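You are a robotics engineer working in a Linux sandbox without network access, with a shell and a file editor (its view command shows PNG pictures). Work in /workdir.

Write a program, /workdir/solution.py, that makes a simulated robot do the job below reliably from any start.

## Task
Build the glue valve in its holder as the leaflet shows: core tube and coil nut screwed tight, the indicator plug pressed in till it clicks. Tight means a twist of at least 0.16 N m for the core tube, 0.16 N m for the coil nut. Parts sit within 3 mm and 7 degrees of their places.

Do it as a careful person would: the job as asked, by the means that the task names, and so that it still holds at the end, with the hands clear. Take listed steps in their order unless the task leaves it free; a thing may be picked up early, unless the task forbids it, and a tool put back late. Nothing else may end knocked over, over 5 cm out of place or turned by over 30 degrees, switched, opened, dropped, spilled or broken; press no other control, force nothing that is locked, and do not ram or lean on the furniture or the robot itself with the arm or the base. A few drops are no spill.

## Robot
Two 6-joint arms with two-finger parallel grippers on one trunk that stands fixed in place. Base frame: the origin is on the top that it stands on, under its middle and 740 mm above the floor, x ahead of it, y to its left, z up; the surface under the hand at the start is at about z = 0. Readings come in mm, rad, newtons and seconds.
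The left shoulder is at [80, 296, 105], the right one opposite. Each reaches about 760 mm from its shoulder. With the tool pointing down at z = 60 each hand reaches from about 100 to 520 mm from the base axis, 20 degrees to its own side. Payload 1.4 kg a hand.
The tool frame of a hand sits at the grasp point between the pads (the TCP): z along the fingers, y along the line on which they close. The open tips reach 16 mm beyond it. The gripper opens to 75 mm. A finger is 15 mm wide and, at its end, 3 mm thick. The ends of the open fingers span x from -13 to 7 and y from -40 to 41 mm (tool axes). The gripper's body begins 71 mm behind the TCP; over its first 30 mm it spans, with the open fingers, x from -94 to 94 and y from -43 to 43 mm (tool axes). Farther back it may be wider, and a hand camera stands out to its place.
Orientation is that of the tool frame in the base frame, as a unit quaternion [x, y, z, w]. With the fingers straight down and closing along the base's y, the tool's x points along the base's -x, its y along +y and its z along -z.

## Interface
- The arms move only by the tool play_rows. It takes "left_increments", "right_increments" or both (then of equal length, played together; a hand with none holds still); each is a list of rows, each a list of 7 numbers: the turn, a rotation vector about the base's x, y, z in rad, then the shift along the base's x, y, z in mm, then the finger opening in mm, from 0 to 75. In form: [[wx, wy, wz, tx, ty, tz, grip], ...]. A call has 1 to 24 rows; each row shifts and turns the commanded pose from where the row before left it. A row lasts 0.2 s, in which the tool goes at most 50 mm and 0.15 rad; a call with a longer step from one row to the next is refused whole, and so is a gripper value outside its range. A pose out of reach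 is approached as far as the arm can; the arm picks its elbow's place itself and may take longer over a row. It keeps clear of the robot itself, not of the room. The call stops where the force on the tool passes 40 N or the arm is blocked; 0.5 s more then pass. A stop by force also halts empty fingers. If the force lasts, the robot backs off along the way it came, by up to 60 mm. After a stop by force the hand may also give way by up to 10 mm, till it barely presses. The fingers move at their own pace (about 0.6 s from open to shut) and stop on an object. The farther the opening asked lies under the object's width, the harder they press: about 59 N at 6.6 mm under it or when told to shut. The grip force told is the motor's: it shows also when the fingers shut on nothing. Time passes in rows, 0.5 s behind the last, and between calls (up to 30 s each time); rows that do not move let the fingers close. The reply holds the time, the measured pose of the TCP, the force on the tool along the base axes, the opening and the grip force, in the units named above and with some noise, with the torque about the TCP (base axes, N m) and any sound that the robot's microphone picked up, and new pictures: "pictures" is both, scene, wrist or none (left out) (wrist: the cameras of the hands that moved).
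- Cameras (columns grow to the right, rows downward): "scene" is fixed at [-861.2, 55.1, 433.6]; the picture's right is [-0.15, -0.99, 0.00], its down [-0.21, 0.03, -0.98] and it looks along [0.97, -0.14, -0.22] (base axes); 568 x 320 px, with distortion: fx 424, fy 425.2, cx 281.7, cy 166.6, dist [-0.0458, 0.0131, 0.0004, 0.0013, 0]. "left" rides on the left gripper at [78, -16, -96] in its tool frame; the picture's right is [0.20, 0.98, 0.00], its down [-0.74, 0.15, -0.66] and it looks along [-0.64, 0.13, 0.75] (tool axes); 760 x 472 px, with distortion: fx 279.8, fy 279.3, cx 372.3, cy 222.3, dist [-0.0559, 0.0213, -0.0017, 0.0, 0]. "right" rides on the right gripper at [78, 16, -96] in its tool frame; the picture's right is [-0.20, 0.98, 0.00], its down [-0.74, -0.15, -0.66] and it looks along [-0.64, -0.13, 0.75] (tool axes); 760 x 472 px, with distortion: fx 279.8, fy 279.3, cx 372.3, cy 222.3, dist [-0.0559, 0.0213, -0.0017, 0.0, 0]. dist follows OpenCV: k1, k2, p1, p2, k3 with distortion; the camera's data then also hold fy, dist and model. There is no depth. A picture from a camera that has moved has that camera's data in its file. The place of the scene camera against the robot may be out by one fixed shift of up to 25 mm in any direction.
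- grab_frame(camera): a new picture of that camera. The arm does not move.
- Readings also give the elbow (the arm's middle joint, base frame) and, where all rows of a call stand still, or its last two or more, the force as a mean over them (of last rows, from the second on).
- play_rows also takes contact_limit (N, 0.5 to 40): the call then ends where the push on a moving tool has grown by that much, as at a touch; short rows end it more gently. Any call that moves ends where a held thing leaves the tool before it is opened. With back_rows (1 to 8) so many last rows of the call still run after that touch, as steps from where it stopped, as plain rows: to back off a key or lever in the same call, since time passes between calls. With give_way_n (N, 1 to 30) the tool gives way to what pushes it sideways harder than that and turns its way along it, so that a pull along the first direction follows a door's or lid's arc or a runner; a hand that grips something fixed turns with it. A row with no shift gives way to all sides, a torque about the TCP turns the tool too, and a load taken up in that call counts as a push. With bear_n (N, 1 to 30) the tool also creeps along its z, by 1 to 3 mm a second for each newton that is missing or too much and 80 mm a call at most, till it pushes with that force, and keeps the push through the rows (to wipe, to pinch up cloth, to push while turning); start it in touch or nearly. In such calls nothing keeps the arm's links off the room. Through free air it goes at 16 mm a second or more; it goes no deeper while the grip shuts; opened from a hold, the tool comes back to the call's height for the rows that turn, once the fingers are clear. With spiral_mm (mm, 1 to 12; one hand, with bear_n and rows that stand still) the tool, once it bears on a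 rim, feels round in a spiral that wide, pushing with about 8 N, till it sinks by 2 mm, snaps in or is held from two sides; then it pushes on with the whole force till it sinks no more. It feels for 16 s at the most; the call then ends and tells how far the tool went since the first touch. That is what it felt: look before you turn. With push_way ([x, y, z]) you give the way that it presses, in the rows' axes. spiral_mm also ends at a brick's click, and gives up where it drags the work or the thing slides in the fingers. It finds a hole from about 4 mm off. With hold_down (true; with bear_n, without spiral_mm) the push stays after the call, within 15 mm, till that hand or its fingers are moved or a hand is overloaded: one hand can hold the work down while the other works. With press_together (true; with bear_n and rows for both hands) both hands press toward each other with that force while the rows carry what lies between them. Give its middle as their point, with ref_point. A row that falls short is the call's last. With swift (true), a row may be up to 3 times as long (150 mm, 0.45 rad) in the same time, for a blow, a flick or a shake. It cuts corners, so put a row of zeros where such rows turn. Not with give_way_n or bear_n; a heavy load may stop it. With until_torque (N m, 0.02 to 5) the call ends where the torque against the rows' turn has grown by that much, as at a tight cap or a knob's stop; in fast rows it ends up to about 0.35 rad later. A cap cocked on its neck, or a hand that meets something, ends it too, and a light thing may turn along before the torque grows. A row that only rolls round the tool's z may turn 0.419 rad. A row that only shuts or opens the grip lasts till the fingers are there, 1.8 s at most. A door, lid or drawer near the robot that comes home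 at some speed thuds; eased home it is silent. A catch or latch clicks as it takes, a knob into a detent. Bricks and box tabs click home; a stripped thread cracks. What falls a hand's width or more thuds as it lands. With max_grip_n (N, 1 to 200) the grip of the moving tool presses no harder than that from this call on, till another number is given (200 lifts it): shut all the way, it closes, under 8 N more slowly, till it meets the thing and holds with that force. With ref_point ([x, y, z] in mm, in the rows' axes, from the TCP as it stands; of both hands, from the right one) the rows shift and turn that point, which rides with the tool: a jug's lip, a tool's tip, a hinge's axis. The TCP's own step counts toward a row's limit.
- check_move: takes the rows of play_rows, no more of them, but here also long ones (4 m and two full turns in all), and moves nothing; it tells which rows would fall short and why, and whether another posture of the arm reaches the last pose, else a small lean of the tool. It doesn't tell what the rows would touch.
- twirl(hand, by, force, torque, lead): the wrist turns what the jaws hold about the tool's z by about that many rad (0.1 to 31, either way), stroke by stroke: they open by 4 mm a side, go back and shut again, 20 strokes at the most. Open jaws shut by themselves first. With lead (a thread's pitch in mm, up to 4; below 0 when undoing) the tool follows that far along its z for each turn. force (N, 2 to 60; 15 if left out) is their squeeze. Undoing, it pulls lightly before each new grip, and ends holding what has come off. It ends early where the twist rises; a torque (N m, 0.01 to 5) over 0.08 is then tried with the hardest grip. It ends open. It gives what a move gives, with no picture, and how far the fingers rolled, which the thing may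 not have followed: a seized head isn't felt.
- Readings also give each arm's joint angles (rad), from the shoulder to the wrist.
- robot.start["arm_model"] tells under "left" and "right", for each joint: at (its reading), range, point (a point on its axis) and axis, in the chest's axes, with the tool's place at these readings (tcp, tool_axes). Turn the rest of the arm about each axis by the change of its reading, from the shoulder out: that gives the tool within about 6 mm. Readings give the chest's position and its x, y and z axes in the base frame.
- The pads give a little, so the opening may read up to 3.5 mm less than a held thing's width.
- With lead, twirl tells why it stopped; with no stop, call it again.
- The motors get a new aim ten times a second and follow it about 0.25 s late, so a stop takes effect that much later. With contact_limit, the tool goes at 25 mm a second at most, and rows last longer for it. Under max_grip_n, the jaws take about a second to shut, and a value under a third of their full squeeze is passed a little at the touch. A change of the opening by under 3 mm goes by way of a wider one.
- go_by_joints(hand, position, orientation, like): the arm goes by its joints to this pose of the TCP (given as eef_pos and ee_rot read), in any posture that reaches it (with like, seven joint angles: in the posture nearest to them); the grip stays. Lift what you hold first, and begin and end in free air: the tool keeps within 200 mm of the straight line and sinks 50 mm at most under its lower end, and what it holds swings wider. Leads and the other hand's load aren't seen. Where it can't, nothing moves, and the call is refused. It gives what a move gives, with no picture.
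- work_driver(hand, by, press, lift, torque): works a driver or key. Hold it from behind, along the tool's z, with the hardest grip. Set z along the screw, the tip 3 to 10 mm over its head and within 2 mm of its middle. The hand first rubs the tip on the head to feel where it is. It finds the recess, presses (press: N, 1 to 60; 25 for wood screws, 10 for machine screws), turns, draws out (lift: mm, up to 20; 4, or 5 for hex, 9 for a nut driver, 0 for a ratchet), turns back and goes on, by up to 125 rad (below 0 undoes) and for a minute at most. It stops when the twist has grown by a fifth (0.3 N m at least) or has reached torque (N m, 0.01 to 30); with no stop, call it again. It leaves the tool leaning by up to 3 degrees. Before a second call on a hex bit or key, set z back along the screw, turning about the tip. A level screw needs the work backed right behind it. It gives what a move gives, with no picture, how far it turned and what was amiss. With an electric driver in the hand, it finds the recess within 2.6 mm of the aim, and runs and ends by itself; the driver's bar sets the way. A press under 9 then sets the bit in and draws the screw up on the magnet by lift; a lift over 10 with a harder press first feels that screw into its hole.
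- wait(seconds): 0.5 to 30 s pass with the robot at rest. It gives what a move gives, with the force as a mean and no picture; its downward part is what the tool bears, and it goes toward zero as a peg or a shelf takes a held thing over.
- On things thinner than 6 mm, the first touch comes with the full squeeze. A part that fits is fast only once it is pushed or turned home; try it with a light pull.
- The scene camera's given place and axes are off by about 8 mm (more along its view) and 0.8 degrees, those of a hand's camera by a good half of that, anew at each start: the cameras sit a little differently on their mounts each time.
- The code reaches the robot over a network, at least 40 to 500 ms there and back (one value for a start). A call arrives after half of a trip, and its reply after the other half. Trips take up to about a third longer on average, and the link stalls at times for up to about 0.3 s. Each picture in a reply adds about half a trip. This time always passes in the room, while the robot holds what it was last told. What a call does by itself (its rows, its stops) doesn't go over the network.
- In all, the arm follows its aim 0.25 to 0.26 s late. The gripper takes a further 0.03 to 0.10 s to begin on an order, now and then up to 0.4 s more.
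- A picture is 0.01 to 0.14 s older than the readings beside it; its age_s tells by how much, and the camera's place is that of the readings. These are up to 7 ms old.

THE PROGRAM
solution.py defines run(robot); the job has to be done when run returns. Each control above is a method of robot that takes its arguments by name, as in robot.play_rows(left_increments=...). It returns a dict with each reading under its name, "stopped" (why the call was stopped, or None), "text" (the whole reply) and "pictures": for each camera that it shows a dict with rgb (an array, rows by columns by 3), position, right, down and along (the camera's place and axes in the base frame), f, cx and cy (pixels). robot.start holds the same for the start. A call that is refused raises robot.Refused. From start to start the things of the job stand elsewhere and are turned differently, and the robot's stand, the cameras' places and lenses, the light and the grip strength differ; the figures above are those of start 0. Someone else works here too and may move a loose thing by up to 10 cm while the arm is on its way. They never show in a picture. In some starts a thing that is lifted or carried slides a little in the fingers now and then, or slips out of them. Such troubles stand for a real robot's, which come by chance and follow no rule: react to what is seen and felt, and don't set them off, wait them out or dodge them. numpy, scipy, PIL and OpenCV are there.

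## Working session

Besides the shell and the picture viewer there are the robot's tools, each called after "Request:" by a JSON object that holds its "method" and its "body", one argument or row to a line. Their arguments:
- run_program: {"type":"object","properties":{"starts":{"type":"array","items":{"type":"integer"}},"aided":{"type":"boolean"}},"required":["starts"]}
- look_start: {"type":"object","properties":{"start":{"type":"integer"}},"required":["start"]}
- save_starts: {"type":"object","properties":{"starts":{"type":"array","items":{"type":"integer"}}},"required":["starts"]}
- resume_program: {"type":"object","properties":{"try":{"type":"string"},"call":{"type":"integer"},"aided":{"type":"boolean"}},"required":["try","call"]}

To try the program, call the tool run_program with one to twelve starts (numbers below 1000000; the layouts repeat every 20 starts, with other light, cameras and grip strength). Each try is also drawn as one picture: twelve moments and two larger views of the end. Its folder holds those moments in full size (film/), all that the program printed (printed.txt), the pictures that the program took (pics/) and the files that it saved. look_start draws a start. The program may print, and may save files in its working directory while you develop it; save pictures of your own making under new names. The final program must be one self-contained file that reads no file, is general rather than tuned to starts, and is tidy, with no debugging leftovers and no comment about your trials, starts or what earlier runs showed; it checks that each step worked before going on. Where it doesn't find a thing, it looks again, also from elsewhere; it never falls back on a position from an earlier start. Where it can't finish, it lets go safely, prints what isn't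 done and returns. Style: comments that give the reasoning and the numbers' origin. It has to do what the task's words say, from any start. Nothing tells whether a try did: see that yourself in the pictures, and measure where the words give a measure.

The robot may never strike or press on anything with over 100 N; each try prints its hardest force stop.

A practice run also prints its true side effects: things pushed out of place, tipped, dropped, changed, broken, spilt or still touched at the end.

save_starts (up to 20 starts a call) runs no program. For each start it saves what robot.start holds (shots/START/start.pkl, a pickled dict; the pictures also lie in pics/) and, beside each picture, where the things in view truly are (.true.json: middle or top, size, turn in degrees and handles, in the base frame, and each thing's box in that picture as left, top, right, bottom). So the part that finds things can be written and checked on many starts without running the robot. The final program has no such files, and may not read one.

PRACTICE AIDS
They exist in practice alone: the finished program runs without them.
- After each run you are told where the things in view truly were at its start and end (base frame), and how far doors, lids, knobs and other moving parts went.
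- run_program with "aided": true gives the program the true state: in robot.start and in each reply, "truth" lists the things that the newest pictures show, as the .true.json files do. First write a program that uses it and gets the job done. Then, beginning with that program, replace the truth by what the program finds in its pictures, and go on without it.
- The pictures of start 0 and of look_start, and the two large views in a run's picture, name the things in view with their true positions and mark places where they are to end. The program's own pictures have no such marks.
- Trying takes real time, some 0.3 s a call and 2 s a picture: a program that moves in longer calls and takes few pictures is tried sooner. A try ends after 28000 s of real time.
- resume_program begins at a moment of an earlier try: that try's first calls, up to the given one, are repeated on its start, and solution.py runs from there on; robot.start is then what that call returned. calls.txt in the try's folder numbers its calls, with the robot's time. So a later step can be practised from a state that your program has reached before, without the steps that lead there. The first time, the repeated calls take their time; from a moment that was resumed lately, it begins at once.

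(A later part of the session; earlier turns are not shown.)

```bash
cd /workdir && cat src/j_motion.py src/k_plan.py
```

```text
# ---------------------------------------------------------------- moving

# Friction keeps each joint behind its aim: degrees going up and going down, and degrees more for
# each N m that it carries. Measured at the ends of slow moves.
LAG = np.array([[.3, .4, .85, .75, .8, .7], [.3, .45, 1.15, .55, .8, .9]]) * DEG
LAG_BY_LOAD = np.array([[0, .065, 0, 0, 0, 0], [0, .12, 0, .7, 0, 0]]) * DEG
LEVER = np.array([380, 380, 300, 240, 170, 90.])     # about how many mm of the hand a rad of each joint moves


class Rig:
    """The robot's controls, for arms that stick and trail."""

    def __init__(self, robot):
        self.robot, self.reply, self.world = robot, robot.start, World(robot.start)
        self.snapped, self.recent = False, []
        self.setbacks = Trouble, robot.Refused, ValueError, cv2.error       # the last two: a fit or a pose with no solution
        for arm in self.world.arms.values():
            arm.aim, arm.home, arm.grip = arm.q, arm.q, 75.
            arm.kick = np.zeros((2, 6))             # what a pulse needs beyond the lag to start a joint

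    def call(self, control, **arguments):
        self.reply = getattr(self.robot, control)(**arguments)
        for arm in self.world.arms.values():
            arm.read(self.reply)
        self.snapped |= any(sound in self.reply['text'].partition('heard')[2][:40] for sound in ('snap', 'click'))

    def play(self, arm, aims, **options):
        """Give the motors these aims, one a row."""
        path = [arm.aim]
        for aim in np.clip(aims, *(arm.links.range + [.006, -.006]).T):
            change = change_to(*arm.links.tool(np.array([aim, path[-1]])))
            n = int(max(norm(change[:3]) / 45, norm(change[3:]) / .14)) + 1     # the limits of a row
            path += list(np.linspace(path[-1], aim, n + 1)[1:])
        poses = arm.links.tool(np.array(path))
        rows = [[*map(float, np.roll(change_to(b, a), 3)), float(arm.grip)] for a, b in zip(poses, poses[1:])]
        for first in range(0, len(rows), 24):
            self.call('play_rows', **{arm.name + '_increments': rows[first:first + 24]}, **options)
            stopped = self.reply['stopped'] or 'short by' in self.reply['text'] and 'it fell short of its aim'
            if (held := self.held_by(arm)) and arm.opening < 3:
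                self.world.lose(held)
                stopped = 'the %s slipped out' % held
            if stopped:
                self.realign(arm)
                raise Trouble('the %s arm stopped: %s' % (arm.name, stopped))
        arm.aim = path[-1]

    def realign(self, arm):
        """Give the present pose as the aim.

        Rows count from the last aim, and their sum drifts from it by 0.01 degrees a call; after
        a stop it is not known at all.
        """
        arm.aim = arm.q
        with contextlib.suppress(self.robot.Refused):
            self.call('go_by_joints', hand=arm.name, position=list(self.reply[arm.name + '_eef_pos']),
                      orientation=list(self.reply[arm.name + '_ee_rot']), like=list(self.reply[arm.name + '_joint angles']))

    @staticmethod
    def lag(arm, q, way):
        return np.where(way > 0, *LAG + LAG_BY_LOAD * abs(arm.links.weight(q)))

    def follow(self, arm, path):
        """Lead the joints through these postures, each aim ahead by the joint's lag."""
        if arm.links.slack(path).min() < min(arm.links.slack(arm.q), 0) - 2:
            raise Trouble('a move leaves the reach of the %s arm' % arm.name)
        path = np.vstack([arm.q, path])
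        aims, way, mark = [], np.zeros(6), path[0]
        for q in path[1:]:
            clear = abs(q - mark) > .1 * DEG
            way, mark = np.where(clear, np.sign(q - mark), way), np.where(clear, q, mark)
            aims.append(q + way * self.lag(arm, q, way))
        aims = [aim if abs(arm.links.angles(arm.links.tool(aim)) - aim).max() < .01 else q for aim, q in zip(aims, path[1:])]
        self.play(arm, aims + aims[-1:])

    def pulse(self, arm, wanted):
        """Move joints by fractions of a degree.

        A joint that is pulled steadily breaks loose with a jump of 0.3 degrees. A short pull
        that is taken back moves it by about 0.7 of what lies beyond a threshold; the
        thresholds are learnt from what each pulse did.
        """
        before, way = arm.q, np.sign(wanted)
        side = (way < 0).astype(int), np.arange(6)
        beyond = np.minimum(abs(wanted) / .7, abs(wanted) + .15 * DEG)
        size = 1.05 * self.lag(arm, before, way) + arm.kick[side] + beyond
        self.play(arm, [before + way * size] * 2 + [before + wanted])
        done = (arm.q - before) * way
        short = abs(wanted) - done + np.where(done < .04 * DEG, .06 * DEG, 0)
        arm.kick[side] = np.clip(arm.kick[side] + abs(way) * np.clip(.8 * short, -.25 * DEG, .25 * DEG), -.5 * DEG, .7 * DEG)

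    def settle(self, arm, goal, point=None, mm=.3, degrees=.6, height=.8, tries=12):
        """Bring the tool to a pose. `point` (tool frame) is what has to be right to `mm` sideways."""
        point = pose(np.zeros(3) if point is None else point)
        scale = 1 / np.r_[mm, mm, height, np.full(3, degrees * DEG)]
        subsets = np.array(list(itertools.product((0, 1), repeat=6)))
        for k in range(tries + 1):
            T = arm.T
            miss = change_to(goal @ point, T @ point) * scale
            if max(norm(miss[:2]), abs(miss[2]), norm(miss[3:])) < 1:
                return True
            if k == tries:
                return False
            if not np.isfinite(goal).all() or norm(miss[3:]) * degrees > 14:
                raise Trouble('the %s hand would have to swing too far so close to things' % arm.name)
            # Each joint that moves adds an error of its own (0.06 degrees at best), so move as few as will do.
            J = scale[:, None] * (carry(T[:3, :3] @ point[:3, 3]) @ arm.links.jacobian(arm.q))
            A = J * subsets[:, None, :]
            steps = np.linalg.solve(A.transpose(0, 2, 1) @ A + np.eye(6), (miss @ A)[..., None])[..., 0]
            scatter = norm(J.T) * .055 * DEG * subsets
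            self.pulse(arm, steps[(norm(miss - steps @ J.T) ** 2 + norm(scatter) ** 2).argmin()])

    def line(self, arm, goal, step=8.):
        """Go straight to a pose, `step` mm a row."""
        T = arm.T
        change = change_to(goal, T)
        n = int(max(norm(change[:3]) / step, norm(change[3:]) * 200 / step)) + 1
        self.follow(arm, arm.angles(np.array([nudge(T, change * k / n) for k in range(1, n + 1)])))

    def held_by(self, arm):
        return next((name for name, carrier in self.world.carrier.items() if carrier is arm), None)

    def room(self, arm, q):
        """For postures: the distance from all known things, and the height above the bench.

        More than 550 mm to the side the bench is not surveyed, and counts as 70 mm higher.
        """
        held = self.held_by(arm)
        balls = hand_balls(arm.opening)
        if held:
            balls = np.vstack([balls, moved_balls(self.world.belief.value[held], part_points(held))])
        balls = np.concatenate([moved_balls(arm.tool(q), balls), link_balls(arm, q)[:, 3:]], 1)
        other = self.world.other(arm)
        gap = np.minimum(gap_to(self.world.placed(but=[held]), balls), gap_to_arm(other, other.q, balls))
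        return np.c_[gap, height_of(balls - (abs(balls[..., 1:2]) > 550) * [0, 0, 70, 0])]

    def route(self, arm, goal):
        """Postures from here to `goal` that keep 20 mm from things and 75 mm above the bench.

        The height clears any loose part, wherever someone may have put it. Both margins
        shrink toward the ends. Detours lift the hand by leaning the shoulder back.
        """
        ends = np.array([arm.q, goal])
        at_ends, chance = self.room(arm, ends), self.world.chance
        lifts = [(a, b) for a in (0, 8, 16, 28) for b in (0, 8, 16, 28)]
        detours = [ends - np.outer(lift, [0, DEG, 0, 0, 0, 0]) for lift in sorted(lifts, key=sum)]
        detours += [ends + chance.normal([0, -.4, 0, 0, 0, 0], [.2, .5, .3, .4, .2, .5], (2, 6)) * k / 150 for k in range(20, 220)]
        for share, via in itertools.product((1, .6), detours):      # failing all else, closer to things
            corners = [ends[0], *via, ends[1]]
            path = np.vstack([np.linspace(a, b, int(norm((b - a) * LEVER) / 12) + 2)[1:] for a, b in zip(corners, corners[1:])])
            if arm.links.slack(via).min() < min(2, arm.links.slack(ends).min()):
                continue
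            from_ends = norm(arm.tool(path)[:, None, :3, 3] - arm.tool(ends)[:, :3, 3])
            needed = np.minimum([20, 75], (at_ends - 1 + from_ends[..., None] * [.1, .4]).min(1))
            if (self.room(arm, path) > np.minimum(needed, needed * [share, 1])).all():
                return corners
        raise Trouble('no free way for the %s arm' % arm.name)

    def travel(self, arm, goal):
        """Go to a posture through free air, slowly near both ends."""
        corners = np.array(self.route(arm, goal))
        arm.kick *= .6
        marks = np.r_[0, np.cumsum(norm(np.diff(corners, axis=0) * LEVER) + 1e-6)]
        steps, s = list(marks[1:]), 0
        while (s := s + min(42, 8 + .6 * s, 4 + .4 * (marks[-1] - s))) < marks[-1] - 3:
            if abs(marks - s).min() > 4:
                steps.append(s)
        steps = np.unique(np.round(steps, 3))
        self.follow(arm, np.array([np.interp(steps, marks, joint) for joint in corners.T]).T)
        self.realign(arm)

    def fingers(self, arm, opening, force=200):
        arm.grip = opening
        self.play(arm, [arm.aim], max_grip_n=force)

    def picture(self, arm):
        self.play(arm, [arm.aim], pictures='wrist')
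        return self.reply['pictures'][arm.name]

    def look(self, arm):
        """Take a picture and correct the poses of all that it shows."""
        shot = Shot(self.picture(arm), arm)
        self.world.track(shot)
        self.recent = [shot]
        return shot


# ---------------------------------------------------------------- where parts go, and how to hold them

class Step:
    """How a part goes in: its nose (a height on it) enters at the mouth (a point) of its mate.

    Depths count down from there. clear: it passes over what is built so far. gates: it has to be
    lined up, and it is through. lead: the hand has to bring it this far. enough: seen this deep, it is past any catch
    (or on its thread). seat: it ends. grips: (height of the pads on it, its width there, directions,
    how poor a hold that is). yaws: its allowed turns against the mate, if it is not round.
    """

    def __init__(self, mate, mouth, nose, depths, grips, yaws=None, squeeze=30, gates=((0, 2.5),)):
        self.mate, self.mouth, self.nose = mate, mouth, nose
        self.clear, self.lead, self.enough, self.seat = depths
        self.grips, self.yaws, self.squeeze, self.gates = grips, yaws, squeeze, gates


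ANY = range(0, 360, 10)
BESIDE_SOCKET = (*range(-20, 21, 10), *range(150, 211, 10))     # farther round, a closing finger meets it and turns the coil
STEPS = {
    'body': Step('holder', (0, 0, 35.8), 0, (-7, 10, 8, 10), [(20, 36, (0, 180), 0), (33.5, 19.7, ANY, 3)], yaws=(0,)),
    'nozzle': Step('body', (0, 0, 35.3), 20.8, (-28, 3.5, 24, 26.5), [(33.2, 12.9, ANY, 0), (25.5, 12.9, ANY, 2), (13, 7.2, ANY, 4)],
                   gates=((0, 1.5),)),
    'needle': Step('body', (0, 0, 35.3), 14.8, (-22, 6, 6, 8.5), [(30, 12.6, ANY, 0), (20, 12.6, ANY, 3)]),
    'spring': Step('needle', (0, 0, 48), 0, (-8, 6, 4.5, 8), [(15.3, 12, ANY, 0), (8, 12, ANY, 3)], squeeze=15),
    'tube': Step('body', (0, 0, 35.7), 0, (-42, 6.5, 4.5, 9.7), [(28, 18, ANY, 0)], gates=((-24, -20), (0, 2.5))),
    'coil': Step('tube', (0, 0, 50), 0, (-22, 36, 33, 36), [(20, 35.8, BESIDE_SOCKET, 0), (34.5, 35.8, ANY, 4)], yaws=(180,)),
    'nut': Step('tube', (0, 0, 65), 0, (-7, 6, 4, 14), [(11, 26.2, ANY, 0), (7, 26.2, ANY, 3)]),
    'plug': Step('coil', (33.3, 0, 26), 0, (-17, 8, 5.5, 8), [(22, 17.8, (0, 180), 0), (27, 21.6, (90, 270), 3)], yaws=(0, 180)),
}


def place_of(world, name, depth, yaw=0):
    """A part's pose on its way into the valve."""
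    step = STEPS[name]
    mouth = apply(world.at(step.mate), step.mouth)
    facing = heading(world.at('coil' if name == 'plug' else 'holder')[:, 0])
    return pose(mouth - (depth + step.nose) * Z) @ turn(Z, facing + yaw)


def depth_of(world, name):
    return place_of(world, name, 0)[2, 3] - world.at(name)[2, 3]


def at_valve(world, name):
    """Whether a part is on, in or over its place."""
    return norm((world.last_seen(name) - place_of(world, name, 0))[:2, 3]) < 15


def lifted(T, heights):
    """Poses (..., 4, 4) raised by each of some heights: (..., n, 4, 4)."""
    return pose(np.outer(heights, Z)) @ T[..., None, :, :]


@functools.lru_cache
def grasps_of(name):
    """All ways to hold a part, as a table.

    `tool` is the tool's pose in the part's frame. Grasps of one `kind` (their first row) differ only
    by a turn about the part's axis. A thin part that lies is held by the very ends of the pads, and
    one that has rolled against something, as a last resort, from end to end.
    """
    rows = []
    for height, width, directions, poor in STEPS[name].grips:
        for lean, back in itertools.product(np.arange(-150, 151, 7.5), (0, 2, 3.5) if width < 14 else (0, 2)):
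            if not back or 40 < abs(lean) < 140:
                tools = pose(height * Z) @ turn(Z, directions) @ turn(Y, 180 - lean) @ pose(-PAD - back * Z)
                free = gap_to([(MODELS[name], np.eye(4))], moved_balls(tools, hand_balls(width + 2))) > .5
                # The hand may come 4 mm too deep; a finger should not then land on the part.
                risky = gap_to([(MODELS[name], np.eye(4))], moved_balls(tools @ pose(4 * Z), hand_balls(width + 12))) < .5
                kind = len(rows)
                rows += [(tools[k], width, kind, poor + back / 2 + 8 * risky[k]) for k in np.flatnonzero(free)]
    length = 2 * middle_of(name)[0][2]
    for way in (90, -90) if length < 60 else ():
        kind = len(rows)
        rows += [(tool, length, kind, 25) for tool in pose(length / 2 * Z) @ turn(Z, ANY) @ turn(X, way) @ pose(-PAD - 2 * Z)]
    return np.rec.array(rows, [('tool', float, (4, 4)), ('width', float), ('kind', int), ('poor', float)])


Move = collections.namedtuple('Move', 'cost arm grasp spot')       # spot None: into the valve


class Planner:
    """Chooses arms and grasps for a part. `spent` (mm and degrees) is taken off the safety margins."""

    def __init__(self, world, name, spent=0):
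        self.world, self.name, self.step, self.grasps, self.spent = world, name, STEPS[name], grasps_of(name), spent
        self.things, self.arms = world.placed(but=[name]), list(world.arms.values())

    def cost(self, arm, poses, openings):
        """How poorly an arm can run through each row of tool poses; infinite if it can't."""
        q = arm.angles(poses)
        slack = np.minimum(arm.links.slack(q), np.nan_to_num(q[..., 2]) / DEG - 30).min(1)
        ok = (slack + self.spent > 3.5) & (abs(np.diff(q, axis=1)).max((1, 2)) < 1)
        cost = np.full(len(poses), np.inf)
        if ok.any():
            balls = moved_balls(poses[ok], hand_balls(np.broadcast_to(openings, ok.shape)[ok, None]))
            tips, rest = balls[:, :, FINGERTIP], np.concatenate([balls[:, :, ~FINGERTIP], link_balls(arm, q[ok])[:, :, 3:]], 2)
            gap, floor = gap_to(self.things, tips).min(1), height_of(tips).min(1)
            other = self.world.other(arm)
            wide = np.min([gap_to(self.things, rest), height_of(rest)], (0, 2))
            wide = np.minimum(wide, gap_to_arm(other, other.home, rest[:, 0]) + 5)
            reach = norm(poses[ok, 0, :2, 3] - arm.links.base[:2])
            posture = (q[ok, 0, 4] / DEG / 60) ** 2 + (q[ok, 0, 5] / DEG / 100) ** 2 + (np.maximum(reach - 400, 0) / 100) ** 2
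            with np.errstate(divide='ignore'):
                tight = [4, 1.5, 1, 10] / np.maximum(np.c_[slack[ok] - 3, gap - 1, floor - .7, wide - 5] + self.spent, 0)
            # What looks like clutter may be the floor beyond the bench's edge, so it only weighs heavily.
            cost[ok] = posture + tight.sum(1) + 25 * (self.world.gap_to_clutter(rest[:, 0]) < 10)
        return cost

    def on_bench(self, arm, T, among=True):
        """The cost of each grasp for taking the part from a pose, or for leaving it there."""
        tools = T @ self.grasps.tool
        ok = among & (abs(tools[:, 2, 1]) < .08) & (tools[:, 2, 2] < -.5)       # pads upright, hand from above
        cost = np.full(len(tools), np.inf)
        if ok.any():
            cost[ok] = self.cost(arm, lifted(tools[ok], (0, 14, 30)), self.grasps.width[ok] + 12)
        return cost + self.grasps.poor + 6 * (1 + tools[:, 2, 2])

    def in_valve(self, arm, tools, widths):
        """The cost of leading the part in with these tool poses (in the frame of its place)."""
        low = place_of(self.world, self.name, self.step.lead) @ tools
        ok = low[:, 2, 2] < -.3
        cost = np.full(len(tools), np.inf)
        cost[ok] = self.cost(arm, lifted(low[ok], np.linspace(0, self.step.lead - self.step.clear, 3)),
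                             np.broadcast_to(widths, ok.shape)[ok] + 6)
        # A camera that looks from above tells best how far the part is off to the side.
        sight = low[:, :3, :3] @ unit(PAD - arm.belief.value[arm.name, 'camera'][:3, 3])
        return cost + 4 * (1 - sight[:, 2] ** 2) + 2 * (1 + low[:, 2, 2])

    def to_valve(self, arm):
        """The cost of each grasp at the valve, with the part turned as suits it best."""
        costs = np.min([self.in_valve(arm, turn(Z, yaw) @ self.grasps.tool, self.grasps.width) for yaw in self.step.yaws or (0,)], 0)
        return costs[self.twins(costs)]

    def twins(self, costs):
        """A round part looks the same in all grasps of a kind: for each grasp, the cheapest of those."""
        if self.name not in ROUND:
            return np.arange(len(costs))
        return np.lexsort((costs, self.grasps.kind))[self.grasps.kind]

    def best_yaw(self, arm):
        """How to turn the part in the valve, as it sits in the hand now."""
        yaws = np.array(self.step.yaws or range(0, 360, 5))
        costs = self.in_valve(arm, turn(Z, yaws) @ inv(self.world.belief.value[self.name]), arm.opening)
        return yaws[costs.argmin()] if np.isfinite(costs.min()) else None

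    def strokes(self, height, width):
        """The arm, and tool poses in the part's frame, that turn it farthest clockwise in one go.

        With the hand upright the wrist's roll does that; far from the shoulder the hand has to lean.
        """
        place, options = place_of(self.world, self.name, self.step.seat), []
        for arm, lean in itertools.product(self.arms, np.arange(-45, 46, 7.5)):
            tools = pose(height * Z) @ turn(Z, range(720, 0, -6)) @ turn(Y, 180 - lean) @ pose(-PAD)
            fine = np.tile(self.cost(arm, lifted(place @ tools[:60], (0, 10)), width + 14) < 6, 2)
            smooth = abs(np.diff(arm.angles(place @ tools), axis=0)).max(1) < .25
            runs = np.split(np.arange(120), np.flatnonzero(~(fine[:-1] & fine[1:] & smooth)) + 1)
            run = max(runs, key=len)
            options.append((len(run) - abs(lean) / 4, arm, tools[run]))
        _, arm, tools = max(options, key=lambda option: option[0] - 99 * (len(option[2]) < 8))
        if len(tools) < 8:
            raise Trouble('neither hand has room to turn the %s' % self.name)
        return arm, tools

    def cheapest(self, costs, spot=None):
        a, k = np.unravel_index(np.argmin(costs), np.shape(costs))
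        return Move(costs[a][k], self.arms[a], self.grasps[k], spot)

    def where_it_is(self):
        costs = np.array([self.on_bench(arm, self.world.at(self.name)) for arm in self.arms])
        if np.isinf(costs.min()):
            raise Trouble('neither hand can take the %s where it is' % self.name)
        return costs

    def plan(self, avoid=()):
        """The next move: into the valve, or first to a spot on the bench from where that goes well."""
        self.world.respin(self.name, Z)
        T, arms, here = self.world.at(self.name), self.arms, self.where_it_is()
        for move in avoid:                          # what has failed is tried again only if nothing else is left
            here[arms.index(move.arm), norm((self.grasps.tool - move.grasp.tool)[:, :3, :3]).max(1) < .4] += 3
        there = np.array([self.to_valve(arm) for arm in arms])
        moves = [self.cheapest(here + there)]
        if moves[0].cost > there.min() + 9 or np.isinf(there.min()):
            for spot in self.spots([R for R in self.safe_ways() if R[2, 2] > T[2, 2] - .5] or self.safe_ways()):
                onward = min((self.on_bench(arm, spot, c < there.min() + 4) + c).min() for arm, c in zip(arms, there))
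                if np.isinf(onward) and T[2, 2] > -.7 and len(moves) + np.isfinite(moves[0].cost) > 1:
                    continue
                for arm, take in zip(arms, here):
                    leave = self.on_bench(arm, spot, take[self.twins(take)] < here.min() + 4)
                    twins = self.twins(leave)
                    costs = take + leave[twins]
                    if np.isfinite(costs[k := costs.argmin()]):
                        moves.append(Move(3 + costs[k] / 3 + min(onward, 60 - 20 * spot[2, 2]), arm, self.grasps[k],
                                          spot @ self.grasps.tool[twins[k]] @ inv(self.grasps.tool[k])))
        move = min(moves, key=lambda move: move.cost)
        if np.isinf(move.cost):
            raise Trouble('neither hand can bring the %s into the valve' % self.name)
        return move

    def safe_ways(self):
        """The stances to leave the part in: not upside down, and the nozzle not on its tip."""
        return [R for R in ways_to_rest(self.name) if -.5 < R[2, 2] < (.5 if self.name == 'nozzle' else 2)]

    def spots(self, turns):
        """Poses for the part on free bench before the robot, in one of these stances."""
        chance = self.world.chance
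        spots = chance.uniform((190, -330), (430, 330), (1500, 2))
        bare = (self.world.wood_at(spots[:, None] + np.mgrid[-40:41:10, -40:41:10].reshape(2, -1).T) > -.3).all(1)
        free = gap_to(self.things, spots[:, None] @ np.eye(2, 4) + [0, 0, 10, 0], 100) > 60
        count = 30 if self.name in ROUND and turns[-1][2, 2] > .9 else 250      # a round part that stands has no turn to choose
        return [resting(self.name, turn(Z, chance.uniform(0, 360)) @ chance.choice(turns), spot) for spot in spots[bare & free][:count]]

    def spot_for(self, arm):
        """Where to leave the part as the hand holds it now: at rest if that can be, else as it is turned."""
        self.world.respin(self.name, -arm.T[:3, 2])
        held = self.world.belief.value[self.name]
        for R in *self.safe_ways(), pose(R=self.world.at(self.name)[:3, :3]):
            spots = np.array(self.spots([R]))
            costs = self.cost(arm, lifted(spots @ inv(held), (1, 14, 30)), arm.opening + 9)
            if np.isfinite(costs.min()):
                return spots[costs.argmin()]
        raise Trouble('no place to put the %s down' % self.name)
```

```bash
cd /workdir && cat src/l_handle.py src/n_task.py
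```

```text
# ---------------------------------------------------------------- taking and leaving parts

class Hands(Rig):
    @staticmethod
    def stance(arm, inward, reach, height, pitch):
        """A posture with the tool in the arm's own plane; `inward` and `pitch` in degrees."""
        swivel = turn(Z, -inward * np.sign(arm.links.base[1]))
        return arm.angles(pose((*arm.links.base[:2], height)) @ swivel @ pose(reach * X) @ turn(Y, 180 - pitch))

    def choose_home(self, arm):
        """Where an idle arm waits: swung outward, as far as the wall allows."""
        homes = np.array([self.stance(arm, -outward, 180, 160, 3) for outward in range(0, 61, 10)])
        arm.home = homes[np.cumprod(self.room(arm, homes[1:])[:, 0] > 30).sum()]

    def park(self, arm):
        if norm(arm.q - arm.home) > .1:
            self.travel(arm, arm.home)

    def make_way(self, arm):
        """Park the other arm; if this one bars its way, this one first."""
        try:
            self.park(self.world.other(arm))
        except Trouble:
            self.park(arm)
            self.park(self.world.other(arm))

    def raised(self, arm, q, mm):
        """A posture with the tool higher by leaning the shoulder back, and no other joint moved."""
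        return q - np.multiply.outer(mm, [0, 1, 0, 0, 0, 0]) / -arm.links.jacobian(q)[2, 1]

    def sink(self, arm, mm):
        """Lower (or raise) the tool with the shoulder alone: the other joints stick, so it does not stray."""
        self.follow(arm, self.raised(arm, arm.q, -np.linspace(0, mm, int(abs(mm)) + 2)[1:]))

    def above(self, arm, T, mm):
        """A tool pose higher up: straight, or on the shoulder's arc where the wrist is at its end."""
        straight = pose(mm * Z) @ T
        return straight if arm.links.slack(arm.angles(straight)) > 2 else arm.tool(self.raised(arm, arm.angles(T), mm))

    def lift(self, arm, mm):
        """Go up; a held part that is in the valve comes out of it all the way."""
        held = self.held_by(arm)
        if held and at_valve(self.world, held):
            mm = max(mm, depth_of(self.world, held) - STEPS[held].clear + 3)
        self.line(arm, self.above(arm, arm.T, mm), 4)

    def overhead(self, arm, T):
        """A posture over a tool pose, with the hand and its load clear of any loose part."""
        q = arm.angles(self.above(arm, T, 30))
        return self.raised(arm, q, max(0, 76 - self.room(arm, q[None])[0, 1]))

    def viewpoint(self, arm, points, distances, across=None):
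        """A free posture from which the camera shows these points, from the side of `across` if given."""
        target, eye = points.mean(0), self.world.belief.value[arm.name, 'camera'][:3, 3]
        sights = (turn(Z, range(0, 360, 15))[:, None] @ turn(Y, range(110, 180, 12))).reshape(-1, 1, 1, 4, 4)
        # The target stands 22 degrees off the tool's axis: in the picture, and clear of the fingers.
        poses = pose(target) @ sights @ pose(np.outer(distances, -Z))[:, None] @ turn(Z, range(0, 360, 20)) @ turn(Y, 22) @ pose(-eye)
        q = arm.angles(poses.reshape(-1, 4, 4))
        q = q[(arm.links.slack(q) > 5) & (q[:, 2] > 25 * DEG)]
        eyes = arm.tool(q)[:, :3] @ np.r_[eye, 1]
        merit = -norm(eyes - target) / 150 - (q[:, 4] ** 2 + q[:, 5] ** 2) / 10
        if across is not None:
            merit += 2 * norm(np.cross(unit(target - eyes), unit(across))) + abs(np.cross(unit(target - eyes), unit(across))[:, 2])
        other = self.world.other(arm)
        hiding, found = self.world.placed() + [(hand_model(round(other.opening)), other.T)], []
        order = np.argsort(-merit)
        for some in np.array_split(order, len(order) // 100 + 1) if len(order) else ():
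            for k in some[(self.room(arm, q[some]) > [35, 76]).all(1)][:30]:
                sight = points - eyes[k]
                found.append((merit[k] + 4 * np.mean(first_hit(hiding, eyes[k], unit(sight)) > norm(sight) - 1), k))
            if len(found) > 100:
                break
        return q[max(found)[1]] if found else None

    def lookout(self, points, across=None):
        """A picture of some points by the nearer hand that is free and can see them, or None."""
        for arm in sorted(self.world.arms.values(), key=lambda arm: norm(arm.links.base - points.mean(0))):
            with contextlib.suppress(Trouble):
                self.make_way(arm)
                view = self.viewpoint(arm, points, (190, 240, 310), across)
                if view is not None:
                    self.fingers(arm, 75)
                    self.travel(arm, view)
                    return self.look(arm)

    def find(self, name, near, within, shots, looks=16):
        """Look for a thing, from ever new places, till two pictures agree on it."""
        world, shots, checks = self.world, list(shots), 0
        spots = near + np.mgrid[-1:1:11j, -1:1:11j].T.reshape(-1, 2) * within
        spots = np.insert(spots[(norm(spots - near) <= within) & (spots[:, 0] > 100)], 2, 10, 1)
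        spots = spots[gap_to(world.placed(but=MODELS.keys() - {'leaflet'}), np.insert(spots, 3, 0, 1)[:, None]) > 20]
        order = norm(spots[:, :2] - near) / within
        for _ in range(looks):
            finder = Finder(world, name, shots, near, within)
            sighting = finder.best()
            if sighting and sighting.views > 1 and (sighting.usual or checks):
                return finder.accept(sighting)
            if sighting and (checks := checks + 1) % 3:
                points = apply(sighting.T, part_points(name)[:, :3])
                shot = self.lookout(points, points.mean(0) - shots[-1].eye)
            else:
                # Next is the spot that pictures have shown least, the nearer ones first.
                seen = sum((label_at(finder.paints[shot], shot.pixels(spots[None]))[0] != HIDDEN) * (250 / norm(spots - shot.eye)) ** 2 for shot in shots)
                k = (seen + order).argmin()
                order[k] += 2
                shot = self.lookout(spots[k] + 25 * np.array([X, -X, Y, -Y]))
            shots += [shot] * bool(shot)
        raise NotFound('the %s is not to be found' % name)

    def expect(self, arm, name, least=.35):
        """Look whether a part, and any other loose thing in view, is where it should be."""
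        world, shot = self.world, self.look(arm)
        fit = shot.seen.get(name)
        missing = [other for other in LOOSE if other != name and other in world.carrier and world.is_gone(shot, other)]
        for other in missing:
            world.lose(other)
        if missing or fit and (fit.quality < least or fit.surprise > 5):       # no fit: a known thing hides it
            raise Trouble('the %s is not seen where it was' % (missing + [name])[0])

    def reach(self, arm, goal, look):
        """Bring the open fingers down to the pose goal(), with a look() at each stage."""
        self.travel(arm, self.overhead(arm, goal()))
        look(.35)
        self.line(arm, self.above(arm, goal(), 30))
        self.settle(arm, self.above(arm, goal(), 30), PAD, 2.5, 3, 6)
        self.line(arm, self.above(arm, goal(), 14), 5)
        look(.3)
        self.settle(arm, self.above(arm, goal(), 14), PAD, 1.2, 1.5, 4)
        self.line(arm, pose(2 * Z) @ goal(), 4)
        self.settle(arm, goal(), PAD, .7, 1.5, .7)
        look(.22)
        self.settle(arm, goal(), PAD, .7, 1.5, .7)

    def seize(self, name, move):
        world, arm, grasp = self.world, move.arm, move.grasp
        self.make_way(arm)
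        self.fingers(arm, grasp.width + 12)
        middle = carry(-world.at(name)[:3, :3] @ middle_of(name)[0])
        world.belief.loosen(name, middle @ spread((2, 2, 0), (0, 0, 6.1)) @ middle.T)     # it may have been nudged
        self.reach(arm, lambda: world.at(name) @ grasp.tool, lambda least: self.expect(arm, name, least))
        self.fingers(arm, 0, STEPS[name].squeeze)
        if not -4 < arm.opening - grasp.width < 2:
            raise Trouble('the fingers closed to %.0f mm on the %s' % (arm.opening, name))
        world.grasped(name, arm)
        self.look(arm)

    def take(self, name, move):
        self.seize(name, move)
        self.lift(move.arm, 30)
        self.expect(move.arm, name, .3)

    def let_go(self, arm, name):
        """Open the fingers a little and lift them clear."""
        self.play(arm, [arm.q])
        self.world.attach(name, None)
        self.fingers(arm, arm.opening + 9)
        self.lift(arm, 24)

    def put_down(self, name, arm, spot):
        world = self.world
        goal = lambda height: pose(height * Z) @ spot @ inv(world.belief.value[name])
        self.make_way(arm)
        self.travel(arm, self.overhead(arm, goal(0)))
        self.line(arm, goal(12))
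        self.look(arm)
        self.settle(arm, goal(8), PAD, 3, 1, 4)
        self.line(arm, goal(-1), 3)
        self.look(arm)
        self.let_go(arm, name)
        world.belief.loosen(name, spread((2, 2, 1), 2))
        self.look(arm)


# ---------------------------------------------------------------- the job

class Job(Builder):
    def survey(self):
        """Look round with both hands; find the holder, which also tells the arms' errors, and then the rest."""
        world = self.world
        for arm in world.arms.values():
            arm.home = self.stance(arm, 0, 180, 160, 3)
            self.park(arm)
        for arm in world.arms.values():
            pictures = []
            for inward, far in (0, 0), (30, 0), (60, 0), (60, 1), (30, 1), (0, 1):
                self.travel(arm, self.stance(arm, inward, *((250, 235, 22) if far else (190, 165, 3))))
                pictures.append(self.picture(arm))
                world.shots.append(Shot(pictures[-1], arm))
            world.learn_camera(arm, pictures)
            self.park(arm)
        self.find('holder', np.array([350, 0]), 450, world.shots)
        world.set_down('leaflet', find_leaflet(world), spread(1, 1))
        for name in LOOSE:
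            world.lost[name] = world.at('holder') @ pose(-100 * Y)
            sighting = (finder := Finder(world, name, world.shots, world.at('holder')[:2, 3], 450)).best()
            if sighting and sighting.views > 1 and sighting.usual:
                finder.accept(sighting)
        for arm in world.arms.values():
            self.choose_home(arm)
        for name in list(world.lost):
            with contextlib.suppress(Trouble):
                in_rack = name in IN_RACK and 'rack' in world.carrier
                self.find(name, world.at('rack' if in_rack else 'holder')[:2, 3], 150 if in_rack else 450, world.shots)
        world.map_clutter()

    def catch_up(self, name):
        """Find again whatever has been moved or has fallen, first within 150 mm of where it was.

        The part in work may have landed in the valve. Other things can wait till their turn.
        """
        world = self.world
        if name in IN_RACK and not at_valve(world, name):
            world.lose('rack')
        for thing in filter(world.lost.__contains__, LOOSE):
            with contextlib.suppress(Trouble):
                if not (thing == name and at_valve(world, name) and self.inspect(name)):
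                    self.find(thing, world.lost[thing][:2, 3], 150, self.recent, 10)
        if name in world.lost:
            self.find(name, world.at('holder')[:2, 3], 450, self.recent, 24)

    def bring(self, name, failed):
        """Take a part and put it into the valve, or down where it can be taken better."""
        move = Planner(self.world, name).plan(failed)
        failed.append(move)
        self.snapped = False
        self.take(name, move)
        if move.spot is not None:
            self.put_down(name, move.arm, move.spot)
            failed.clear()
            return
        self.insert(name, move.arm)
        if name == 'plug':
            self.press(name, move.arm)
        self.let_go(move.arm, name)
        self.world.lose(name)
        if not self.inspect(name, self.look(move.arm)):
            raise Trouble('the %s did not stay in the valve' % name)

    def recover(self):
        """Bring the hands up and empty after a trouble, with a held part left on the bench."""
        for arm in sorted(self.world.arms.values(), key=lambda arm: arm.T[2, 3]):
            if self.held_by(arm) == 'plug' and self.snapped:
                self.fixed.add('plug')
                self.let_go(arm, 'plug')
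            held = self.held_by(arm)
            if not held and arm.grip < 5:
                self.fingers(arm, arm.opening + 12)
            gap, height = self.room(arm, arm.q[None])[0]
            if held or height < (130 if gap < 15 else 60):
                with contextlib.suppress(Trouble):
                    self.lift(arm, 25)
            held = self.held_by(arm)
            if held:
                self.look(arm)
                self.put_down(held, arm, Planner(self.world, held).spot_for(arm))

    def assemble(self, name):
        world, step, failed, trouble, searches = self.world, STEPS[name], [], None, 0
        if name == 'plug':
            world.may_have_turned('coil', 3)
        for _ in range(12):
            for built in PARTS[:PARTS.index(name)]:     # the valve has play in its holder
                world.belief.loosen(built, spread(.15, .15))
            try:
                if trouble or name in world.lost:
                    self.recover()
                    world.lose(name)
                    self.catch_up(name)
                    trouble = None
                if name in THREADED and (name in self.fixed or self.is_in(name)):
                    if name == 'nut' and name not in self.fixed:
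                        self.straighten('coil')
                    self.screw(name, *THREADED[name])
                    if self.depth(name) > step.seat - 2.5:
                        return
                    raise Trouble('it is tight before it is down')
                if name in self.fixed or name != 'plug' and self.is_in(name):
                    return
                self.bring(name, failed)
            except self.setbacks as error:
                print(trouble := '%s: %s' % (name, error))
                if (searches := searches + isinstance(error, NotFound)) == 3:
                    break
        raise Trouble('the %s is not in place' % name)

    def check(self):
        """Look at the finished valve from two sides."""
        world, outer, seen = self.world, ('body', 'coil', 'nut', 'plug'), set()
        for name in outer:
            world.belief.loosen(name, spread(1, 2))
        points = np.vstack([apply(world.at(name), part_points(name)[::4, :3]) for name in outer])
        for across in world.at('holder')[:3, :2].T:
            shot = self.lookout(points, across)
            seen |= {name for name, fit in shot.seen.items() if fit.quality > .3} if shot else set()
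        amiss = [name for name in outer if name not in seen or not self.is_in(name, STEPS[name].seat - 2.5, 7)]
        print('Not seen in place at the end: %s.' % ', '.join(amiss) if amiss else 'The valve is built.')


def run(robot):
    job, to_do = Job(robot), list(PARTS)
    try:
        job.survey()
        while to_do:
            job.assemble(to_do[0])
            to_do.pop(0)
        job.check()
    except job.setbacks as trouble:
        print('Not done: %s (%s)' % (', '.join(to_do), trouble))
    with contextlib.suppress(*job.setbacks):
        job.recover()
        for arm in job.world.arms.values():
            job.make_way(arm)
```

```bash
cd /workdir && cat src/m_build.py; ls dev; cat dev/e3.py dev/e4.py dev/e5.py dev/e2.py
```

```text
# ---------------------------------------------------------------- putting parts into the valve

# Where a part is tried in turn (mm): a miss is mostly the picture's, and under a millimetre.
TRIES = [(0, 0, 0), (0, 0, 0), *apply(pose(), [(.8, 0, 0), (-.8, 0, 0), (0, .8, 0), (0, -.8, 0)]),
         (1.1, 1.1, 0), (-1.1, -1.1, 0), (1.1, -1.1, 0), (-1.1, 1.1, 0)]
SPECK = np.mgrid[-3:4, -3:4, 0:1].T.reshape(-1, 3)      # points of a level square, 6 mm wide
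TIGHT = .16         # N m
# Height of the pads and width of the knurled ring, and the twist to aim for. The nut's twist goes
# through the tube: were it the greater, the tube would turn on and take the coil along.
THREADED = {'tube': (10.5, 30, .45), 'nut': (11, 26.2, .25)}


class Builder(Hands):
    def __init__(self, robot):
        super().__init__(robot)
        self.fixed = set()          # parts that are on their thread or have clicked: pulling them would lift the valve

    def depth(self, name):
        return depth_of(self.world, name)

    def yaw(self, name):
        return heading(self.world.at(name)[:, 0]) - heading(place_of(self.world, name, 0)[:, 0])

    def is_in(self, name, depth=None, degrees=12):
        """Whether a part stands in the valve deep enough, upright and turned as the leaflet shows."""
        T, step = self.world.at(name), STEPS[name]
        turned = min(abs((self.yaw(name) - yaw + 180) % 360 - 180) for yaw in step.yaws) if step.yaws else 0
        return (norm((T - place_of(self.world, name, 0))[:2, 3]) < 3 and self.depth(name) > (depth or step.enough)
                and angle_between(T[:3, 2], Z) < 6 + 6 * (name == 'spring') and turned < degrees)

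    def goal(self, name, depth, yaw):
        """The tool's pose that has the held part at this depth."""
        return place_of(self.world, name, depth, yaw) @ inv(self.world.belief.value[name])

    def doubt(self, name):
        """How well it is known (mm) where a part's nose is, sideways from its mate."""
        (T, G), (mate, H) = self.world.frame(name), self.world.frame(STEPS[name].mate)
        nose = apply(T, STEPS[name].nose * Z)
        return np.sqrt(self.world.belief.cov((carry(nose - T[:3, 3]) @ G - carry(nose - mate[:3, 3]) @ H)[:2]).trace())

    def witnesses(self, arm, name):
        """The arms whose cameras see a held part and its mate; the free one goes to look from the side."""
        world, step, other = self.world, STEPS[name], self.world.other(arm)
        points = np.vstack([apply(world.at(thing), part_points(thing)[:, :3]) for thing in (name, step.mate)])
        points = points[norm(points - apply(world.at(step.mate), step.mouth)) < 45]
        view = self.viewpoint(other, points, (200, 240, 290, 340), points.mean(0) - arm.camera_frame()[0][:3, 3])
        with contextlib.suppress(Trouble):
            if view is not None:
                self.travel(other, view)
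                self.look(other)
                return [arm, other]
        return [arm]

    def hover(self, arm, name, place, eyes, ease=1):
        """Hold the part so that 3 mm of the shoulder's swing alone bring the tool to place()."""
        nose = apply(self.world.belief.value[name], STEPS[name].nose * Z)
        over = lambda: arm.tool(self.raised(arm, arm.angles(place()), 3.))
        if arm.T[2, 3] - over()[2, 3] > 9:
            self.settle(arm, pose((arm.T[2, 3] - place()[2, 3]) * Z) @ place(), nose, 1, 1.5, 3)
            self.line(arm, pose(3 * Z) @ over(), 4)
        for _ in range(3):
            self.realign(arm)
            self.settle(arm, over(), nose, .35 * ease, 1.2, 1.2)
            for eye in eyes:
                self.look(eye)
            if self.settle(arm, over(), nose, .5 * ease, 1.5, 1.5, tries=0):
                break

    def offer(self, arm, name, place, eyes):
        """Line a part up and lower it. Aimed 8 mm deep, it presses on a rim with a few newtons."""
        self.hover(arm, name, place, eyes)
        self.sink(arm, (arm.T - place())[2, 3] + 8)

    def stir(self, arm, place):
        """On its needle the spring flops up to 3 mm aside, and the tube may land on it. Led round twice
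        in a circle that wide, it drags the spring to the end of its play and then slips over it."""
        share = np.linspace(0, 1, 25)
        circle = turn(Z, 900 * share)[:, :3, 0] * np.minimum(3, 24 * np.minimum(share, 1 - share))[:, None]
        self.follow(arm, arm.angles(pose(circle - 7 * Z) @ place))

    def offer_corner(self, arm, attempt, eyes):
        """The body fits its pocket to about 0.3 mm and a degree, which is closer than a picture tells.

        Tilted by 5 degrees both ways it dips one corner in by 3 mm. It is slid against the two walls
        there and turned to and fro till it drops. The corners away from the inlet come first.
        """
        def tilted(corner, depth, slide):
            T = place_of(self.world, 'body', depth) @ pose(slide * corner) @ turn(np.cross(Z, corner), 5)
            return T @ inv(self.world.belief.value['body'])

        slack = lambda corner: min(arm.links.slack(arm.angles(tilted(corner, -6, -2))), 4)
        corners = sorted((-X - Y, -X + Y, X - Y, X + Y), key=slack, reverse=True)
        corner = corners[attempt % max(sum(slack(corner) > 1 for corner in corners), 1)]
        self.line(arm, tilted(corner, -7, -2), 4)
        self.hover(arm, 'body', lambda: tilted(corner, -3, -2), eyes, 2)
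        dip = self.raised(arm, arm.q, -np.linspace(0, -1 - self.depth('body'), 5)[1:])
        slide = arm.angles(np.array([tilted(corner, -1 + k / 6, k - 2) for k in range(1, 7)]))
        press = self.raised(arm, slide[-1], -np.arange(1., 9))
        sweep = press[-1] + np.outer(3.5 * np.sin(np.arange(1, 21) * np.pi / 10), [0, 0, 0, 0, 0, DEG])
        self.follow(arm, np.vstack([dip, slide, press, sweep]))

    def insert(self, name, arm):
        """Carry the held part over the valve and lead it in."""
        world, step = self.world, STEPS[name]
        yaw = Planner(world, name, spent=2.5).best_yaw(arm)
        if yaw is None:
            raise Trouble('the %s does not sit in the fingers as planned' % name)
        self.travel(arm, arm.angles(self.above(arm, self.goal(name, step.clear, yaw), 6)))
        world.may_have_turned(name, 3)
        self.expect(arm, name, .3)
        eyes = [arm]
        for gate, past in step.gates:
            for k, aside in enumerate(TRIES):
                if len(eyes) == 1 and (k == 1 or not k and self.doubt(name) > .6):
                    eyes = self.witnesses(arm, name)
                if name == 'body':
                    self.offer_corner(arm, k, eyes)
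                else:
                    self.offer(arm, name, lambda: pose(aside) @ self.goal(name, gate, yaw), eyes)
                if gate < 0 and self.depth(name) < past:
                    self.stir(arm, self.goal(name, gate, yaw))
                self.look(arm)
                # A nozzle that is held low stops on the fingertips at once; its shank is in, so it is let go.
                if self.depth(name) > past or name == 'nozzle' and k > 2:
                    break
                self.sink(arm, gate - (7 if name == 'body' else 4) - self.depth(name))
            else:
                raise Trouble('the %s does not go in' % name)
        if self.depth(name) < step.lead - 1 or name == 'body':
            self.line(arm, self.goal(name, step.lead + 1, yaw), 3)
            self.look(arm)

    def press(self, name, arm):
        """Push with growing force till the snap is heard; from 16 N on the valve would tip in its holder.

        A plug that sits askew in the fingers does not snap. Let go, it rights itself in the socket.
        """
        for _ in range(3):
            for force in (4, 5, 7, 9, 11):
                if not self.snapped:
                    self.play(arm, [arm.aim] * 8, bear_n=force, push_way=[0, 0, -1])
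            self.realign(arm)
            if self.snapped:
                return self.fixed.add(name)
            self.world.attach(name, None)
            self.fingers(arm, arm.opening + 8)
            self.fingers(arm, 0, STEPS[name].squeeze)
            self.world.grasped(name, arm)
            self.world.belief.loosen(name, self.world.slip(name))
            self.look(arm)
        raise Trouble('it does not click')

    def straighten(self, name):
        """Turn the coil on its tube till it points as the leaflet shows, before the nut clamps it."""
        world = self.world
        world.may_have_turned(name, 4)
        self.lookout(apply(world.at(name), MODELS[name][-1].corners))
        for _ in range(3):
            if self.is_in(name, degrees=3):
                return
            planner = Planner(world, name)
            move = planner.cheapest(planner.where_it_is())
            self.seize(name, move)
            try:
                if not self.is_in(name):
                    self.line(move.arm, self.goal(name, self.depth(name), 180), 4)
                for _ in range(2):
                    self.settle(move.arm, self.goal(name, self.depth(name), 180), PAD, 1, 1, 1.5, tries=6)
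                    self.look(move.arm)
            finally:
                self.let_go(move.arm, name)
            world.may_have_turned(name, 2)
            self.look(move.arm)

    def shows_in_valve(self, name, shot, yaw):
        """Look for a part at all depths of its way in, and set it down at the one that fits best."""
        world, step, fits = self.world, STEPS[name], []
        mate, G = world.frame(step.mate)
        play, wobble = {'needle': (.4, 2), 'spring': (1, 3)}.get(name, (.4, 1))

        def expect(depth):
            T = place_of(world, name, depth, yaw)
            world.set_down(name, T, spread((play, play, 1.2), (wobble, wobble, 3)), carry(T[:3, 3] - mate[:3, 3]) @ G)

        deepest = 8 if name == 'nozzle' else step.seat          # from 13 mm on, the collar hides the nozzle
        for depth in np.arange(deepest, max(deepest - 28, -3), -2.5):
            expect(depth)
            fit = world.fit(shot, name)
            fits.append((fit.quality * (fit.count >= 20) - fit.surprise / 30, depth, fit))
        merit, depth, fit = max(fits, key=lambda one: one[0])
        expect(depth)
        if name == 'nozzle':
            merit *= np.mean(label_at(shot.paints, shot.pixels(apply(fit.T, SPECK + 32 * Z)[None])) == BRASS) > .6
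        if merit > .3:
            world.absorb(shot, name, fit)
        return merit > .3

    def nozzle_is_down(self):
        """Seen from above, the empty bore is blue: log(blue / red) is 1.4 or more over the wood's. With brass in it, under 0.6."""
        bore = apply(self.world.at('body'), SPECK + 28 * Z)
        if not (shot := self.lookout(bore)):
            return False
        pixels = shot.pixels(apply(self.world.at('body'), SPECK + 31 * Z)[None])
        red, blue, _ = np.median(sample(tints(shot.rgb), pixels)[0], axis=0) - shot.arm.wood
        if blue - red < .9:
            self.world.set_down('nozzle', place_of(self.world, 'nozzle', STEPS['nozzle'].seat), spread(.5, 1))
        return blue - red < .9

    def inspect(self, name, shot=None):
        """Whether a part that left the hand is in the valve: by the picture at hand, else by new ones.

        The picture at hand is from above and tells the depth poorly, so it can only confirm.
        """
        last, place = self.world.lost[name], place_of(self.world, name, STEPS[name].lead)
        points = apply(place, part_points(name)[:, :3])
        points = points[points[:, 2] >= np.median(points[:, 2])]
        for k in range(bool(not shot), 2 if name == 'nozzle' else 3):
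            if k:
                shot = self.lookout(points, points.mean(0) - shot.eye if shot else X + Y)
            if shot and self.shows_in_valve(name, shot, heading(last[:, 0]) - heading(place[:, 0])) and (k or self.is_in(name)):
                return True
            self.world.set_down(name, last, spread(1, 1))
            self.world.lose(name)
        return name == 'nozzle' and self.nozzle_is_down()

    def twist(self, arm, name, again=False):
        """The torque against a clockwise turn about a part's axis, with the joints' friction in it."""
        if again:
            self.play(arm, [arm.aim])
        lever = (arm.T[:3, 3] - self.world.at(name)[:3, 3]) / 1000
        return (self.reply[arm.name + '_moment'] + np.cross(lever, self.reply[arm.name + '_force']))[2]

    def stroke(self, arm, name, poses):
        """Turn the hand through these poses, and tell the twist after every third (18 degrees)."""
        for k in range(1, len(poses) - 2, 3):
            self.follow(arm, arm.angles(poses[k:k + 3]))
            yield self.twist(arm, name)

    def screw(self, name, height, width, aim):
        """Turn a part down its thread, stroke by stroke, till it is tight.

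        The joints' friction shows in the twist, so each reading is taken against those of the
        earlier strokes at the same angle, the first of them made with open fingers. They scatter by
        0.03 N m, so a high one is read three times. It is also tight if the pads slip above the limit.
        """
        world = self.world
        arm, tools = Planner(world, name).strokes(height, width)
        axis = inv(world.at('holder')) @ place_of(world, name, 0)
        poses = lambda up: world.at('holder') @ axis @ pose((up - self.depth(name)) * Z) @ tools
        tight = lambda: twists[-1] > aim or min(twists[-2:]) > 2 * TIGHT or min(twists[-5:]) > TIGHT + .02
        self.make_way(arm)
        self.fingers(arm, width + 16)
        self.reach(arm, lambda: poses(0)[0], lambda _: self.look(arm))
        free, twists = [list(self.stroke(arm, name, poses(-1)))], [0]
        while not tight():
            if len(twists) > 200:                   # ten turns; either thread has less than seven
                raise Trouble('it does not get tight')
            self.follow(arm, arm.angles(poses(1)[::-1]))
            self.realign(arm)
            self.look(arm)
            self.settle(arm, poses(0)[0], PAD, .8, 1.5, 1.5)
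            self.fingers(arm, 0, 45)
            if abs(arm.opening - width) > 4:
                raise Trouble('the fingers do not find it')
            self.fixed.add(name)
            readings = []
            for reading, usual in zip(self.stroke(arm, name, poses(-1)), np.median(free, axis=0)):
                readings.append(reading)
                if reading - usual > TIGHT:
                    reading = np.mean([reading] + [self.twist(arm, name, again=True) for _ in range(2)])
                twists.append(reading - usual)
                if tight():
                    break
            free.append(readings)
            self.play(arm, [arm.q])
            self.fingers(arm, width + 16)
            world.belief.value[name] = pose(-len(readings) / 20 * Z) @ world.at(name)      # about 1 mm a turn
            world.belief.loosen(name, spread((.1, .1, .5), .3))
        print('The %s is tight: %.2f N m.' % (name, max(twists[-5:])))
        self.lift(arm, 30)
        self.look(arm)
base0.py
base1.py
common.py
e1.py
e2.py
e3.py
e4.py
e5.py
geo.py
kin.py
log.py
resume.txt
steps.py
def run(robot):
    R=Logged(robot); path,last=open('/workdir/dev/resume.txt').read().split()
    try:
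        g=restore(R,path)
        for name in PARTS[PARTS.index(path.split('ck_')[1][:-4]):PARTS.index(last)+1]: g.assemble(name)
        if last=='plug': g.check()
    except Exception: print(traceback.format_exc()[-900:])
    R.save()
def run(robot):
    R=Logged(robot)
    for line in open('/workdir/dev/resume.txt').read().strip().split('\n'):
        path,last=line.split(); f=pickle.load(open(os.path.dirname(path)+'/first.pkl','rb'))
        L=pickle.load(open(os.path.dirname(path)+'/log.pkl','rb'))
        if any(abs(e['rep']['time_s']-R.start['time_s'])<3 and norm(np.subtract(e['rep']['left_eef_pos'],R.start['left_eef_pos']))+norm(np.subtract(e['rep']['right_eef_pos'],R.start['right_eef_pos']))<1.5 for e in L): break
    L=None; print(path)
    try:
        g=restore(R,path); first=path.split('ck_')[1][:-4]
        for a in g.world.arms.values(): a.read(R.start); a.grip=a.opening; g.realign(a)
        g.world.lose(first)
        for name in PARTS[PARTS.index(first):PARTS.index(last)+1]: g.assemble(name)
        if last=='plug': g.check()
    except Exception: print(traceback.format_exc()[-900:])
    R.save()
# practice only: the fingers let a part fall once, at the lift or on the way, to try the recovery
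LIMIT[0]=2600
DROPPED=set(); _take=Hands.take; _travel=Rig.travel
def drop(g,arm,name):
    DROPPED.add(name); print('DROP',name,g.world.at(name)[:3,3].round())
    g.call('play_rows',**{arm.name+'_increments':[[0,0,0,0,0,0,float(min(arm.opening+10,75))]]}); g.play(arm,[arm.aim])
def take(g,name,move):
    if name in DROPPED or name not in VICTIMS: return _take(g,name,move)
    g.seize(name,move); g.lift(move.arm,30)
    if LUCK.random()<.3:
        q=move.arm.q; T=place_of(g.world,name,-60)@inv(g.world.belief.value[name]); goal=move.arm.angles(T)
        goal=g.raised(move.arm,q,40); goal[0]+=LUCK.uniform(-.08,.08); g.travel(move.arm,goal)
    drop(g,move.arm,name)
Hands.take=take
_run=run
def run(robot):
    global LUCK,VICTIMS
    LUCK=np.random.default_rng(int(robot.start['pictures']['left']['rgb'].sum())); VICTIMS=set(LUCK.choice(PARTS,4,replace=False))
    R=Logged(robot); pickle.dump(R.start,open('first.pkl','wb'))
    try: _run(R)
    except Exception: print(traceback.format_exc()[-900:])
    R.save()
_run=run
def run(robot):
    R=Logged(robot); pickle.dump(R.start,open('first.pkl','wb'))
    try: _run(R)
    except Exception: print(traceback.format_exc()[-900:])
    R.save()
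```

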